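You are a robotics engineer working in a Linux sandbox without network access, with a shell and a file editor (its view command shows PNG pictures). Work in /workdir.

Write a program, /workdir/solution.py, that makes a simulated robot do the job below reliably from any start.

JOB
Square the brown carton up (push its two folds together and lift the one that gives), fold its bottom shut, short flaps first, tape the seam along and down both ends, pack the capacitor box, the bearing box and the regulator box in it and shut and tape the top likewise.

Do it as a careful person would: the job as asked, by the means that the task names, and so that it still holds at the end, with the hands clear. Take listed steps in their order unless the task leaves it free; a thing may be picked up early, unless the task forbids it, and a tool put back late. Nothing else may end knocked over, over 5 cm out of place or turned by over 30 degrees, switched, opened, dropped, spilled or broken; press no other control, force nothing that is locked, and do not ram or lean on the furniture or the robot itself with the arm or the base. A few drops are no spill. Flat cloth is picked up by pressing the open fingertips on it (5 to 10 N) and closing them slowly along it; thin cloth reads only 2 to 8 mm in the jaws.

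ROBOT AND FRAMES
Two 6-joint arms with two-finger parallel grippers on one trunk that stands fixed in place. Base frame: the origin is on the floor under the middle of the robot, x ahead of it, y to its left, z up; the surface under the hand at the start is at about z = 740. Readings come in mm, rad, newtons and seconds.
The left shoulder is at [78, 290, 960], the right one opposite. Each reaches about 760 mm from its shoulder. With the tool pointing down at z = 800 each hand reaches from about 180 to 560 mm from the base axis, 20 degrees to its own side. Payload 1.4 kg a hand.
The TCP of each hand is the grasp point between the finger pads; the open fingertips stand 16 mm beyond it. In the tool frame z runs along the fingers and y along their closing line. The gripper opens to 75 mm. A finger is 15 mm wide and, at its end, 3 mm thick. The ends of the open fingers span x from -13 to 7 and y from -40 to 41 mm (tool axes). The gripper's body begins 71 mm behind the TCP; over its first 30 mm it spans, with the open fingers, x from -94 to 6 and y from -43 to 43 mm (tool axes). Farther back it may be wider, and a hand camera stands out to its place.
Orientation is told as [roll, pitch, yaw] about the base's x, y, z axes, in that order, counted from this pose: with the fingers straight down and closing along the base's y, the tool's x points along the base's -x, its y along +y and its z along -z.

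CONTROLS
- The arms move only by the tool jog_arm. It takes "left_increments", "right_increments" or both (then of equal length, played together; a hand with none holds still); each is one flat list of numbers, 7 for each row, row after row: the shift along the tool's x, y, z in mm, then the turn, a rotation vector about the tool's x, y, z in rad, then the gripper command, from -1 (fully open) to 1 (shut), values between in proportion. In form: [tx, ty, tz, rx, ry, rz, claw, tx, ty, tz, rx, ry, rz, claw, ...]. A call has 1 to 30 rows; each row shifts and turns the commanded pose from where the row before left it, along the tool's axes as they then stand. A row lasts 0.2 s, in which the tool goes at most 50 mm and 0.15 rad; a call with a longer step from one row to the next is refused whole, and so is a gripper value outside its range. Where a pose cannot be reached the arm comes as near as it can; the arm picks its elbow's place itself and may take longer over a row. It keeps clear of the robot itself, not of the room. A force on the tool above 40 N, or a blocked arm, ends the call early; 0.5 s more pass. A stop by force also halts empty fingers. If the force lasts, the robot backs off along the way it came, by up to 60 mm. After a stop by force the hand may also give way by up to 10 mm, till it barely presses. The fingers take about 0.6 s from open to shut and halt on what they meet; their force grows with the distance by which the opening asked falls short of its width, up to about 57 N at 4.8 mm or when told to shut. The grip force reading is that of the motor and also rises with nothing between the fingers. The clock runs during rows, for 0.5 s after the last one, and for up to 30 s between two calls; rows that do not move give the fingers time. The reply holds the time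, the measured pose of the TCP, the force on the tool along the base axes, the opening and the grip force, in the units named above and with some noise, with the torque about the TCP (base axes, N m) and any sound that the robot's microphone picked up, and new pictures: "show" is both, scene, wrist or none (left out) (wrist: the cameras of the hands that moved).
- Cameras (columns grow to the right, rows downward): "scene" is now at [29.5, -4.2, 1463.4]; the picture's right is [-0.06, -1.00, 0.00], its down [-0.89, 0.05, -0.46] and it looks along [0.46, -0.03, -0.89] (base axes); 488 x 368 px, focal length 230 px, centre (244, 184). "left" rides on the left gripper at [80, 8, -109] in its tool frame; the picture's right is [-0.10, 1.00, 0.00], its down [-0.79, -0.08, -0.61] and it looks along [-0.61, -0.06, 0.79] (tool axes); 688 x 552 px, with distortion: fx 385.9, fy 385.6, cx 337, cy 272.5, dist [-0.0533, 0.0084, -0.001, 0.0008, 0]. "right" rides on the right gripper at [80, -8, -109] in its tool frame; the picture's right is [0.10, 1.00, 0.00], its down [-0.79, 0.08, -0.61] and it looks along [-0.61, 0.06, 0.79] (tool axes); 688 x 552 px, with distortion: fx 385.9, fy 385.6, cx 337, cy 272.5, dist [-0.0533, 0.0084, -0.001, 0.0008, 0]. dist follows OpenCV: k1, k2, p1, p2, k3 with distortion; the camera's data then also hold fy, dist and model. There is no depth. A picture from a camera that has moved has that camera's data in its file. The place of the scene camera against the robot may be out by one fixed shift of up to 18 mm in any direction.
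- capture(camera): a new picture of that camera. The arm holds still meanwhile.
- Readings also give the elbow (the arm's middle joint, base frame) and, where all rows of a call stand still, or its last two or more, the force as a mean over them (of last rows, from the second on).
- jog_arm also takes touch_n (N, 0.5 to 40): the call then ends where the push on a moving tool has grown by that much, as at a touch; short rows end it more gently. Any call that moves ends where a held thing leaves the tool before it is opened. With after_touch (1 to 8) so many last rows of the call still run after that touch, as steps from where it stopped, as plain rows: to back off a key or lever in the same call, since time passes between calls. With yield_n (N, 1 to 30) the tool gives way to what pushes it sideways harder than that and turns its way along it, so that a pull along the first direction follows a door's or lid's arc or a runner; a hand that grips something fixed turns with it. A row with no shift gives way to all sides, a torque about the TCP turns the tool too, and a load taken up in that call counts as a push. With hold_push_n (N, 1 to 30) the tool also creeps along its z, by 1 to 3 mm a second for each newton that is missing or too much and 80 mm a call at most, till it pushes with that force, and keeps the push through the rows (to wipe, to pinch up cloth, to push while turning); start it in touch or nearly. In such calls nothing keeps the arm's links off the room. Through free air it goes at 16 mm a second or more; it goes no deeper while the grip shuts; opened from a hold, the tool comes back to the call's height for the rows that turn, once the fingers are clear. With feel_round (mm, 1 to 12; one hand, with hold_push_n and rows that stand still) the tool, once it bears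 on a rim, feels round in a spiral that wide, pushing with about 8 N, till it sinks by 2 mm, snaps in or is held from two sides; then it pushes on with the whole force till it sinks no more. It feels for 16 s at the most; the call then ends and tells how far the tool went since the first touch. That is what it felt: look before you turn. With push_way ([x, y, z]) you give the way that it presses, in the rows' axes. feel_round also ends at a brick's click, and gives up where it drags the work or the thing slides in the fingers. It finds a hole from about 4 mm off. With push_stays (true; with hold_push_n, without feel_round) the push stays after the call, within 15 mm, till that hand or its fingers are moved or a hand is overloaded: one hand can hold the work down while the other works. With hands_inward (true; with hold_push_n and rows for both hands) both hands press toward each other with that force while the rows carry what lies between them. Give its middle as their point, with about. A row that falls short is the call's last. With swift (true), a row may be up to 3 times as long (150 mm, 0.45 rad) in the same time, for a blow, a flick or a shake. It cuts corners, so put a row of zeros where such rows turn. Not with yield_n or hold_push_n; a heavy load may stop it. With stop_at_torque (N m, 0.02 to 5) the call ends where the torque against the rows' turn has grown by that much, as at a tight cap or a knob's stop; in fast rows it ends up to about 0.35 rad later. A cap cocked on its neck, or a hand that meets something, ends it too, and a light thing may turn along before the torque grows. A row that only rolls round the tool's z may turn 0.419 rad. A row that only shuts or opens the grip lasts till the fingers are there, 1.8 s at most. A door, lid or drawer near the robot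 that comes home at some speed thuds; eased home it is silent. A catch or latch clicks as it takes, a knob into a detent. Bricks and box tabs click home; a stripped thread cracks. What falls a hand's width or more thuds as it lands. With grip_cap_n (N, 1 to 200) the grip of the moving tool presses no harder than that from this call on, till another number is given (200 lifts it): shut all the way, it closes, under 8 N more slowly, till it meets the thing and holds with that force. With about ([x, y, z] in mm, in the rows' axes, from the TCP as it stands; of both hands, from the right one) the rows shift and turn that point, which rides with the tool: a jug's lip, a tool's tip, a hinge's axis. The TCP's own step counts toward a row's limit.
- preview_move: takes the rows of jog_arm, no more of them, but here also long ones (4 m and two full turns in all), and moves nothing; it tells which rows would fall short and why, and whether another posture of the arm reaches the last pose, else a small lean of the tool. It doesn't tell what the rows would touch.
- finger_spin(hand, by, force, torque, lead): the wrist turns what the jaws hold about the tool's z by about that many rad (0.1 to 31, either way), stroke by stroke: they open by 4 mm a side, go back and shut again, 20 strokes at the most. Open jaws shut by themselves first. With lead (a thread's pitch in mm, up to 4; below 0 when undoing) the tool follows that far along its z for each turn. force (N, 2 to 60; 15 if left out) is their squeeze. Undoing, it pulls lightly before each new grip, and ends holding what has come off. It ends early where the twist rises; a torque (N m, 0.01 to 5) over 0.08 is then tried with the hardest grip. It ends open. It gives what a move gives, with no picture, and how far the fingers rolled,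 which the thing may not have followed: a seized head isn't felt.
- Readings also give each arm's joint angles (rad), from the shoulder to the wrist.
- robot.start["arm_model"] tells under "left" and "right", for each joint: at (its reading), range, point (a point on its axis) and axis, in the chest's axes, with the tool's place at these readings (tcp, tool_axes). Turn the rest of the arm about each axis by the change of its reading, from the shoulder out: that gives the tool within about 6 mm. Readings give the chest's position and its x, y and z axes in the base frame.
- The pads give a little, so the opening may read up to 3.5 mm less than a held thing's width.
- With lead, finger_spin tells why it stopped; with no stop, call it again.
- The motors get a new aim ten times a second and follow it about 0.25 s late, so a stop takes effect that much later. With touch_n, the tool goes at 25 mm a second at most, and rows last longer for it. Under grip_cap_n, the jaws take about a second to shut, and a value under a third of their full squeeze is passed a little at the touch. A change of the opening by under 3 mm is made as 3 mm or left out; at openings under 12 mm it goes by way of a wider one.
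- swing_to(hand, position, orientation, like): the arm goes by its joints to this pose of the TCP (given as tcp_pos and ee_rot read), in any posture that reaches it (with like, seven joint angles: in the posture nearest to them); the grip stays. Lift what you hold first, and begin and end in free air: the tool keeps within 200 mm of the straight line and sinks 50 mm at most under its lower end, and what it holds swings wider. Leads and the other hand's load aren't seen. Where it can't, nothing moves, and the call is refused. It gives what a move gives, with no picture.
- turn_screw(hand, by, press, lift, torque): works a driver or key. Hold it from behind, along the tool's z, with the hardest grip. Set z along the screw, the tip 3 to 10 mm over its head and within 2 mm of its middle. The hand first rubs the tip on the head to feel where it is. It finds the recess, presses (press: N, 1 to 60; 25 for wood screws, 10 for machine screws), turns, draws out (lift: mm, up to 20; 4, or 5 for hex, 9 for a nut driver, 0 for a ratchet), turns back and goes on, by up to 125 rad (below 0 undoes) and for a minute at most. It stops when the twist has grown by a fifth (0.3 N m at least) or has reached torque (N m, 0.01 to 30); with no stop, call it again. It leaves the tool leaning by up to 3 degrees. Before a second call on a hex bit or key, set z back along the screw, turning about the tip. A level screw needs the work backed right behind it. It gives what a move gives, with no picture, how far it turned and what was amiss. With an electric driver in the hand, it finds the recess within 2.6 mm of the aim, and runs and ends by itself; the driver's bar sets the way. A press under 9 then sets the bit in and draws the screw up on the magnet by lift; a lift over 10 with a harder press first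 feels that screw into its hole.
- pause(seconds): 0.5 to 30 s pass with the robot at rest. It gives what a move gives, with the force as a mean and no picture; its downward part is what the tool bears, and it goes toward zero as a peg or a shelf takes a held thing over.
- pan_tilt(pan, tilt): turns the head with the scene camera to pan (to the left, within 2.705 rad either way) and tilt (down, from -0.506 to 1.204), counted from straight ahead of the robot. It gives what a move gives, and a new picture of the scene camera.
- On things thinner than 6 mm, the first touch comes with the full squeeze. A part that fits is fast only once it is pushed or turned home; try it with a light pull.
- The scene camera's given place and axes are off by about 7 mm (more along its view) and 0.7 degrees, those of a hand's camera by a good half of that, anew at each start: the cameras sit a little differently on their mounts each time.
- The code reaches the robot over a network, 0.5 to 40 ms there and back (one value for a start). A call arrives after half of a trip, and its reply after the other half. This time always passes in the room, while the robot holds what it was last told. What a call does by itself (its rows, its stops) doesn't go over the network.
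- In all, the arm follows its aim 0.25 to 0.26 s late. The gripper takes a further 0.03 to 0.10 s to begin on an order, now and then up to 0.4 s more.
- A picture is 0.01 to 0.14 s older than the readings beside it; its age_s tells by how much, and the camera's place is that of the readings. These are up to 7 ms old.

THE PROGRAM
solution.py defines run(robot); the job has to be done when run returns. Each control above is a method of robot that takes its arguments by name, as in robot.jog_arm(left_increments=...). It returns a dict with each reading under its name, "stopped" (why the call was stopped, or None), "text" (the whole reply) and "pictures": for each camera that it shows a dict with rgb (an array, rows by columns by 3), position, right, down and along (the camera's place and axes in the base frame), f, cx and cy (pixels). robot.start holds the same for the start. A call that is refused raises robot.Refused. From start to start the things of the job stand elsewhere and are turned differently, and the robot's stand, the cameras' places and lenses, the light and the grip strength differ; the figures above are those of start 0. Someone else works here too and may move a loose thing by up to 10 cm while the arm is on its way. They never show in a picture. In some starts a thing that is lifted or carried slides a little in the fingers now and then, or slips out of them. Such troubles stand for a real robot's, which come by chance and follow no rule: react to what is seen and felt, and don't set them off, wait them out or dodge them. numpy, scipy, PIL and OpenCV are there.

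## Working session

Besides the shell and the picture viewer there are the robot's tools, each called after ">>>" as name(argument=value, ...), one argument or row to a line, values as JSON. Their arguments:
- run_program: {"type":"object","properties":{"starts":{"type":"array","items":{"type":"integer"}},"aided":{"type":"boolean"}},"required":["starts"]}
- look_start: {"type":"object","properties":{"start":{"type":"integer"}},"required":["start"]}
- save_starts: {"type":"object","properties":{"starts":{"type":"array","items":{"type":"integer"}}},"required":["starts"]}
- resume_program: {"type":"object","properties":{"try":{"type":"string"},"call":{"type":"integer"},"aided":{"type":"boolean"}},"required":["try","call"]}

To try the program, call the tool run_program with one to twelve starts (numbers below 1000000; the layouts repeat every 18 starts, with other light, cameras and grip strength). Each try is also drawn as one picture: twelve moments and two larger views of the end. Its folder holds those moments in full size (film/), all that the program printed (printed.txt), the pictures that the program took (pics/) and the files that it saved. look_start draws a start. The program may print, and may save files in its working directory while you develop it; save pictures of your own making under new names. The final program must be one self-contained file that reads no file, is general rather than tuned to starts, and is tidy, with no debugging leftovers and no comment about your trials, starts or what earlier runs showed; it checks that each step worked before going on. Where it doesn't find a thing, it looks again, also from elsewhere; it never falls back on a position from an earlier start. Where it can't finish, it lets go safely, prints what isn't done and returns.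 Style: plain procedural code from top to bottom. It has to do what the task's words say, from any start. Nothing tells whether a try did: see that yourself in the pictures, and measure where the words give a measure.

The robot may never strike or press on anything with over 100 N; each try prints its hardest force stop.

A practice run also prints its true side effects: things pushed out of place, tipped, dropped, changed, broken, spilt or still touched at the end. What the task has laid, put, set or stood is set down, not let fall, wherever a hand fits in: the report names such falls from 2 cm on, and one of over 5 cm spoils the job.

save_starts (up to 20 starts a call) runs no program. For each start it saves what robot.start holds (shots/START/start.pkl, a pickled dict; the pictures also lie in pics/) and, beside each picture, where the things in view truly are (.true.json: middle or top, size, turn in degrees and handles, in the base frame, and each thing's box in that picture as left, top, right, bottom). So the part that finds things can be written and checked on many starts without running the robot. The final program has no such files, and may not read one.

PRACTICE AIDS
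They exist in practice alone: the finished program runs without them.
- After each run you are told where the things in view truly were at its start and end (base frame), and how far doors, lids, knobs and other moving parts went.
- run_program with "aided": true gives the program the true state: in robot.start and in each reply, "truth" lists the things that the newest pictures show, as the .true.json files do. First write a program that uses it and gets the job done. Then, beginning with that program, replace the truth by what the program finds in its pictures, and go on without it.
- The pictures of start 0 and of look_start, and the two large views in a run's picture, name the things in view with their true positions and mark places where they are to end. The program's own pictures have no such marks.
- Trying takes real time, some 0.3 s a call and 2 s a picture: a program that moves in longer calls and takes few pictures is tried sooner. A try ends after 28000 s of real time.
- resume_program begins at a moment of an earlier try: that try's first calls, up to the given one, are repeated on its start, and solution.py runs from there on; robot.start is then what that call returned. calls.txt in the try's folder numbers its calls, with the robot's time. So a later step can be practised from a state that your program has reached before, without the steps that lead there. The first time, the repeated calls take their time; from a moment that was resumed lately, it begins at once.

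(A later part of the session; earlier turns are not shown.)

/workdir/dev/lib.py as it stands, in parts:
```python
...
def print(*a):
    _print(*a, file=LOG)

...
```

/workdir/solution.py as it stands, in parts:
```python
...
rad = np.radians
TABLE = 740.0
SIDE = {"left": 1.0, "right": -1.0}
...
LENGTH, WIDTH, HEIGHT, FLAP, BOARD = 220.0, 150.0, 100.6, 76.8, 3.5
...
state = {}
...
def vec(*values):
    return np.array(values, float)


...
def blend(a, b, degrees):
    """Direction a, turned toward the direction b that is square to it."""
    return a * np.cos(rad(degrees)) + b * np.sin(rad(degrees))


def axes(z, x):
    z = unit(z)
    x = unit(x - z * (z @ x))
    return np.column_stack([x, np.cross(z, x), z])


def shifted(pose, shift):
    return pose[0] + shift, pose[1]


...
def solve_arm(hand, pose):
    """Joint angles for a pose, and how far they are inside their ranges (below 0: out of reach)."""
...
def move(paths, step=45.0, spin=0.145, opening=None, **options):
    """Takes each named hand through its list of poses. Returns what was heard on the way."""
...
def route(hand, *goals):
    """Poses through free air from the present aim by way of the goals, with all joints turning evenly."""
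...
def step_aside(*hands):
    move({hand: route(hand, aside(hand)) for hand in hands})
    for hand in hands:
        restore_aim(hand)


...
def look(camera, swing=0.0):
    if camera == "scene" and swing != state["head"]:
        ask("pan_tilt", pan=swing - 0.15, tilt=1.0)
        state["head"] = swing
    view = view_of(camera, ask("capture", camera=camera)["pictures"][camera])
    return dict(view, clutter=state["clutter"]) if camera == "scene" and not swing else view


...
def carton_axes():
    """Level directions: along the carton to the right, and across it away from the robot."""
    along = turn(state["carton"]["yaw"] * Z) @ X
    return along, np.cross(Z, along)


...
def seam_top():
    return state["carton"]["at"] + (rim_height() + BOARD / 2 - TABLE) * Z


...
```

View /workdir/pics/v.png

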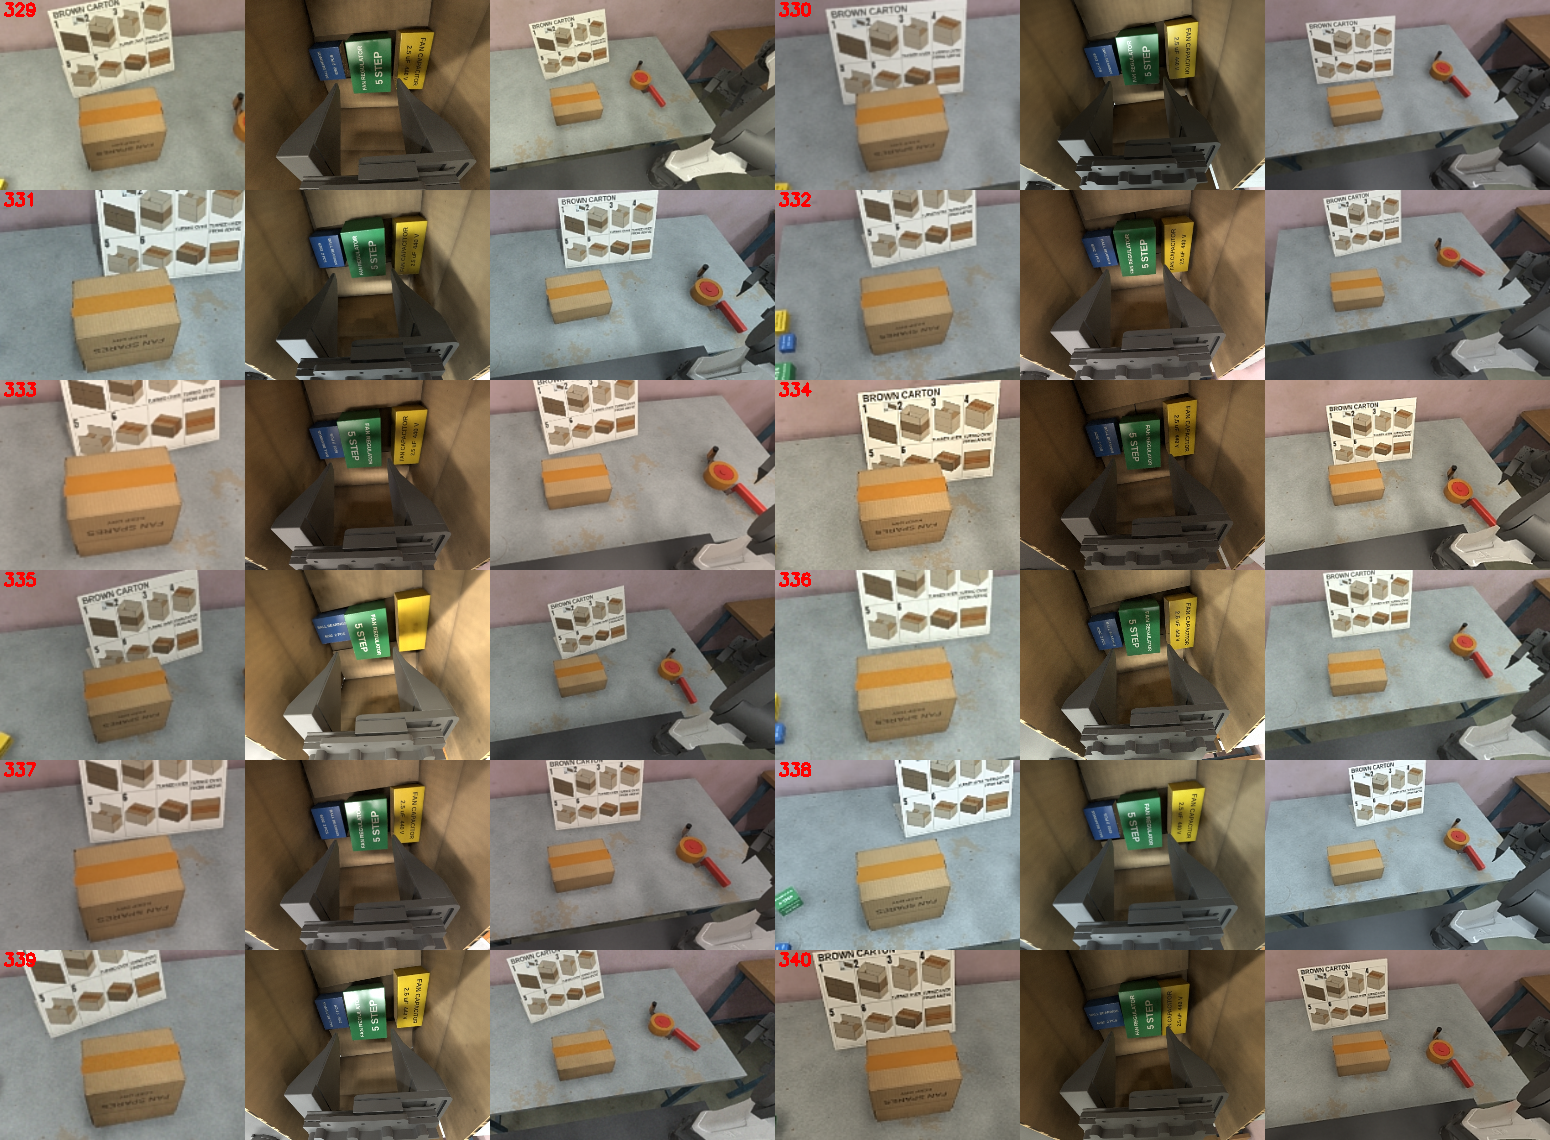

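View /workdir/pics/t.png

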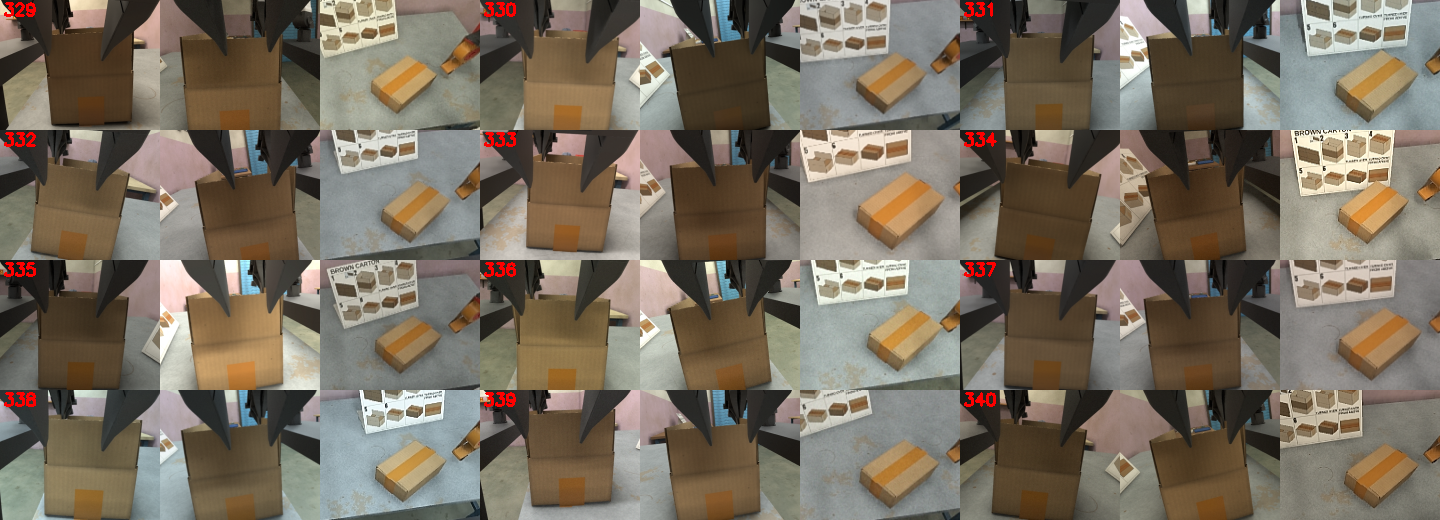

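View /workdir/pics/s.png

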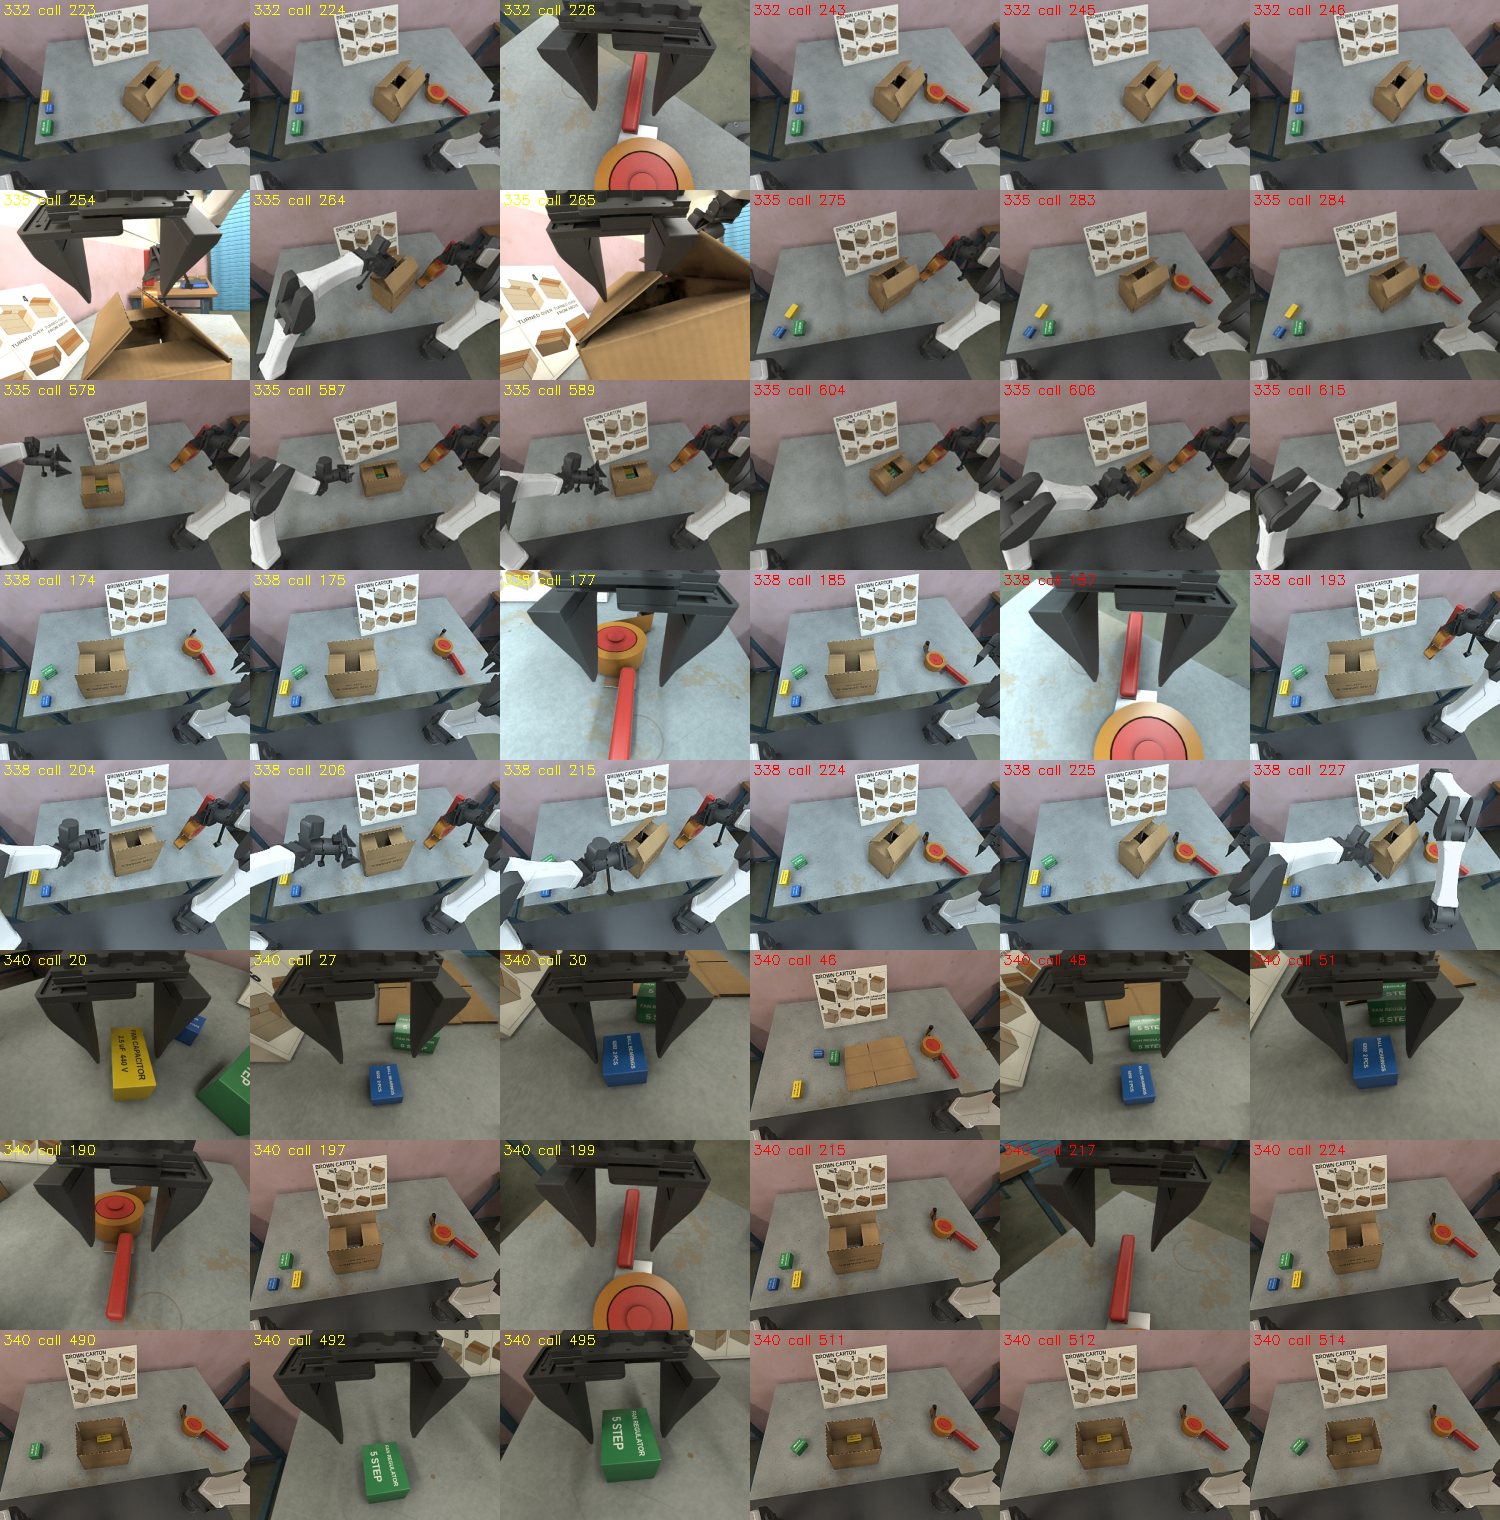

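```bash
cd /workdir; ls runs/181_start329/film | tail -5; python3 - <<'EOF'
import cv2,glob
for f in sorted(glob.glob('/workdir/runs/181_start329/film/*'))[-3:]: print(f,cv2.imread(f).shape if f.endswith('png') else '')
print(cv2.imread('/workdir/runs/181_start329/film.png').shape)
EOF
```

```text
07_856s.png
08_905s.png
09_993s.png
10_1008s.png
11_1023s.png
/workdir/runs/181_start329/film/09_993s.png (400, 640, 3)
/workdir/runs/181_start329/film/10_1008s.png (400, 640, 3)
/workdir/runs/181_start329/film/11_1023s.png (400, 640, 3)
(1000, 1280, 3)
```

View /workdir/runs/181_start340/film.png

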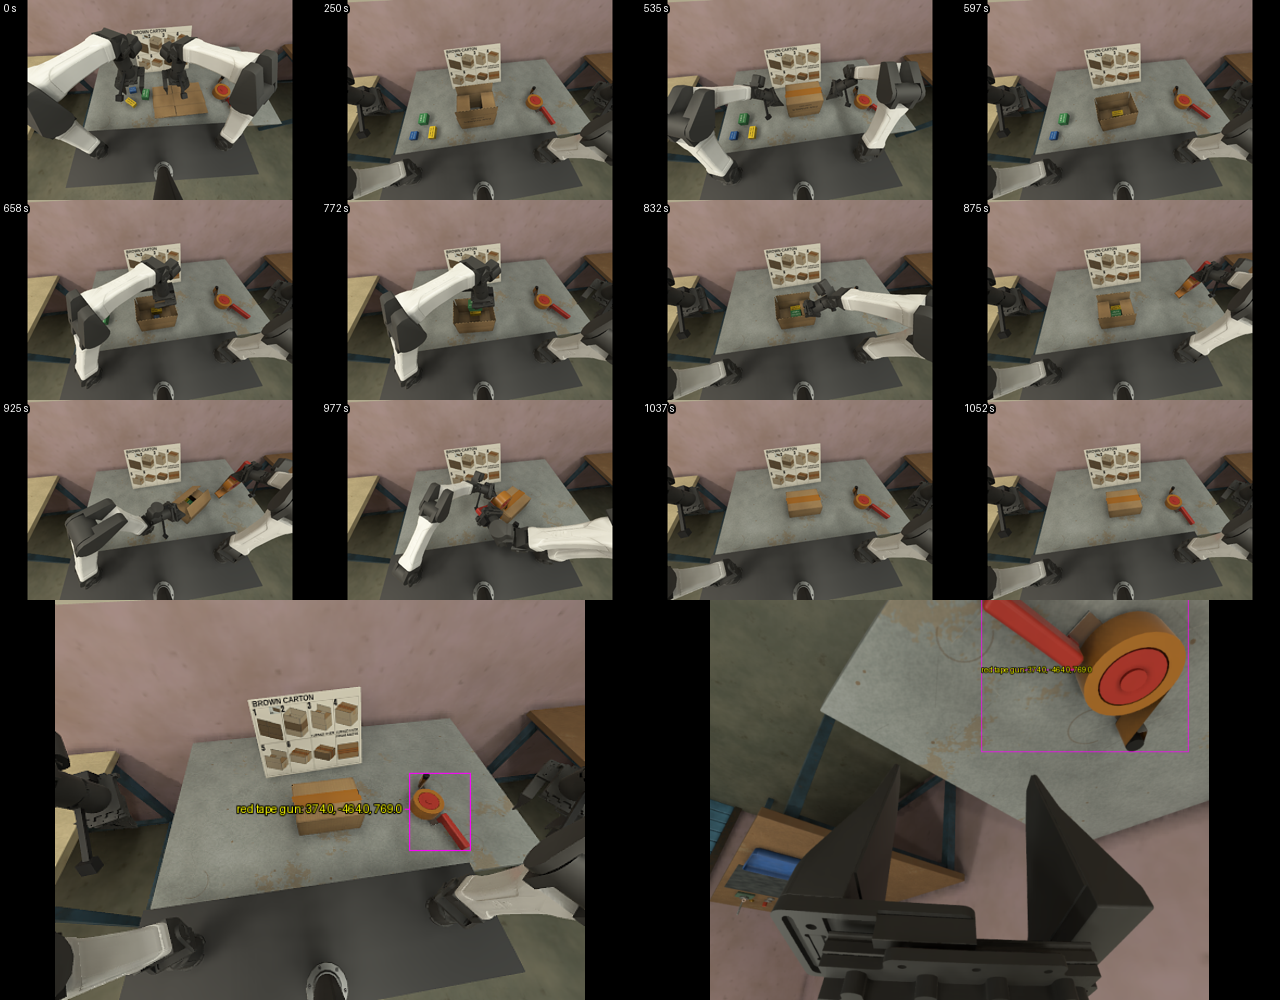

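```bash
cd /workdir; echo; head -30 dev/probe.py
```

```text
def run(robot):
    print("\n".join(l for l in robot.start["text"].split("\n") if not any(w in l for w in ("chest", "elbow", "joint", "head"))))
    for c in ("scene","left","right"):
        robot.capture(camera=c)
```

```bash
cd /workdir; cp dev/final_181.py solution.py; cat >> solution.py <<'EOF'
    for hand, side in SIDE.items():
        out = -side * carton_axes()[0]
        pose = seam_top() + (LENGTH / 2 + 55) * out + 25 * Z, axes(blend(-Z, -out, 35), out)
        move({hand: route(hand, shifted(pose, 60 * Z)) + [pose]}, opening=75)
        look(hand)
        move({hand: [shifted(pose, 60 * Z)]})
    step_aside("left", "right")
EOF
cp solution.py dev/ends_182.py; python3 - <<'EOF'
exec(open('/workdir/solution.py').read())
for x in (425,445):
  state['carton']=dict(at=vec(x,-70,TABLE),yaw=rad(-89),stance='upright')
  for hand, side in SIDE.items():
    out = -side * carton_axes()[0]
    pose = seam_top() + (LENGTH / 2 + 55) * out + 25 * Z, axes(blend(-Z, -out, 35), out)
    print(hand,solve_arm(hand,pose)[1],solve_arm(hand,shifted(pose,60*Z))[1])
EOF
```

```text
left 0.8007689529344949 0.5782032041195149
right 0.45537507931394927 0.29201762901100126
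left 0.7543367821158278 0.5339703772800852
right 0.45596731877823005 0.25758448779884535
```

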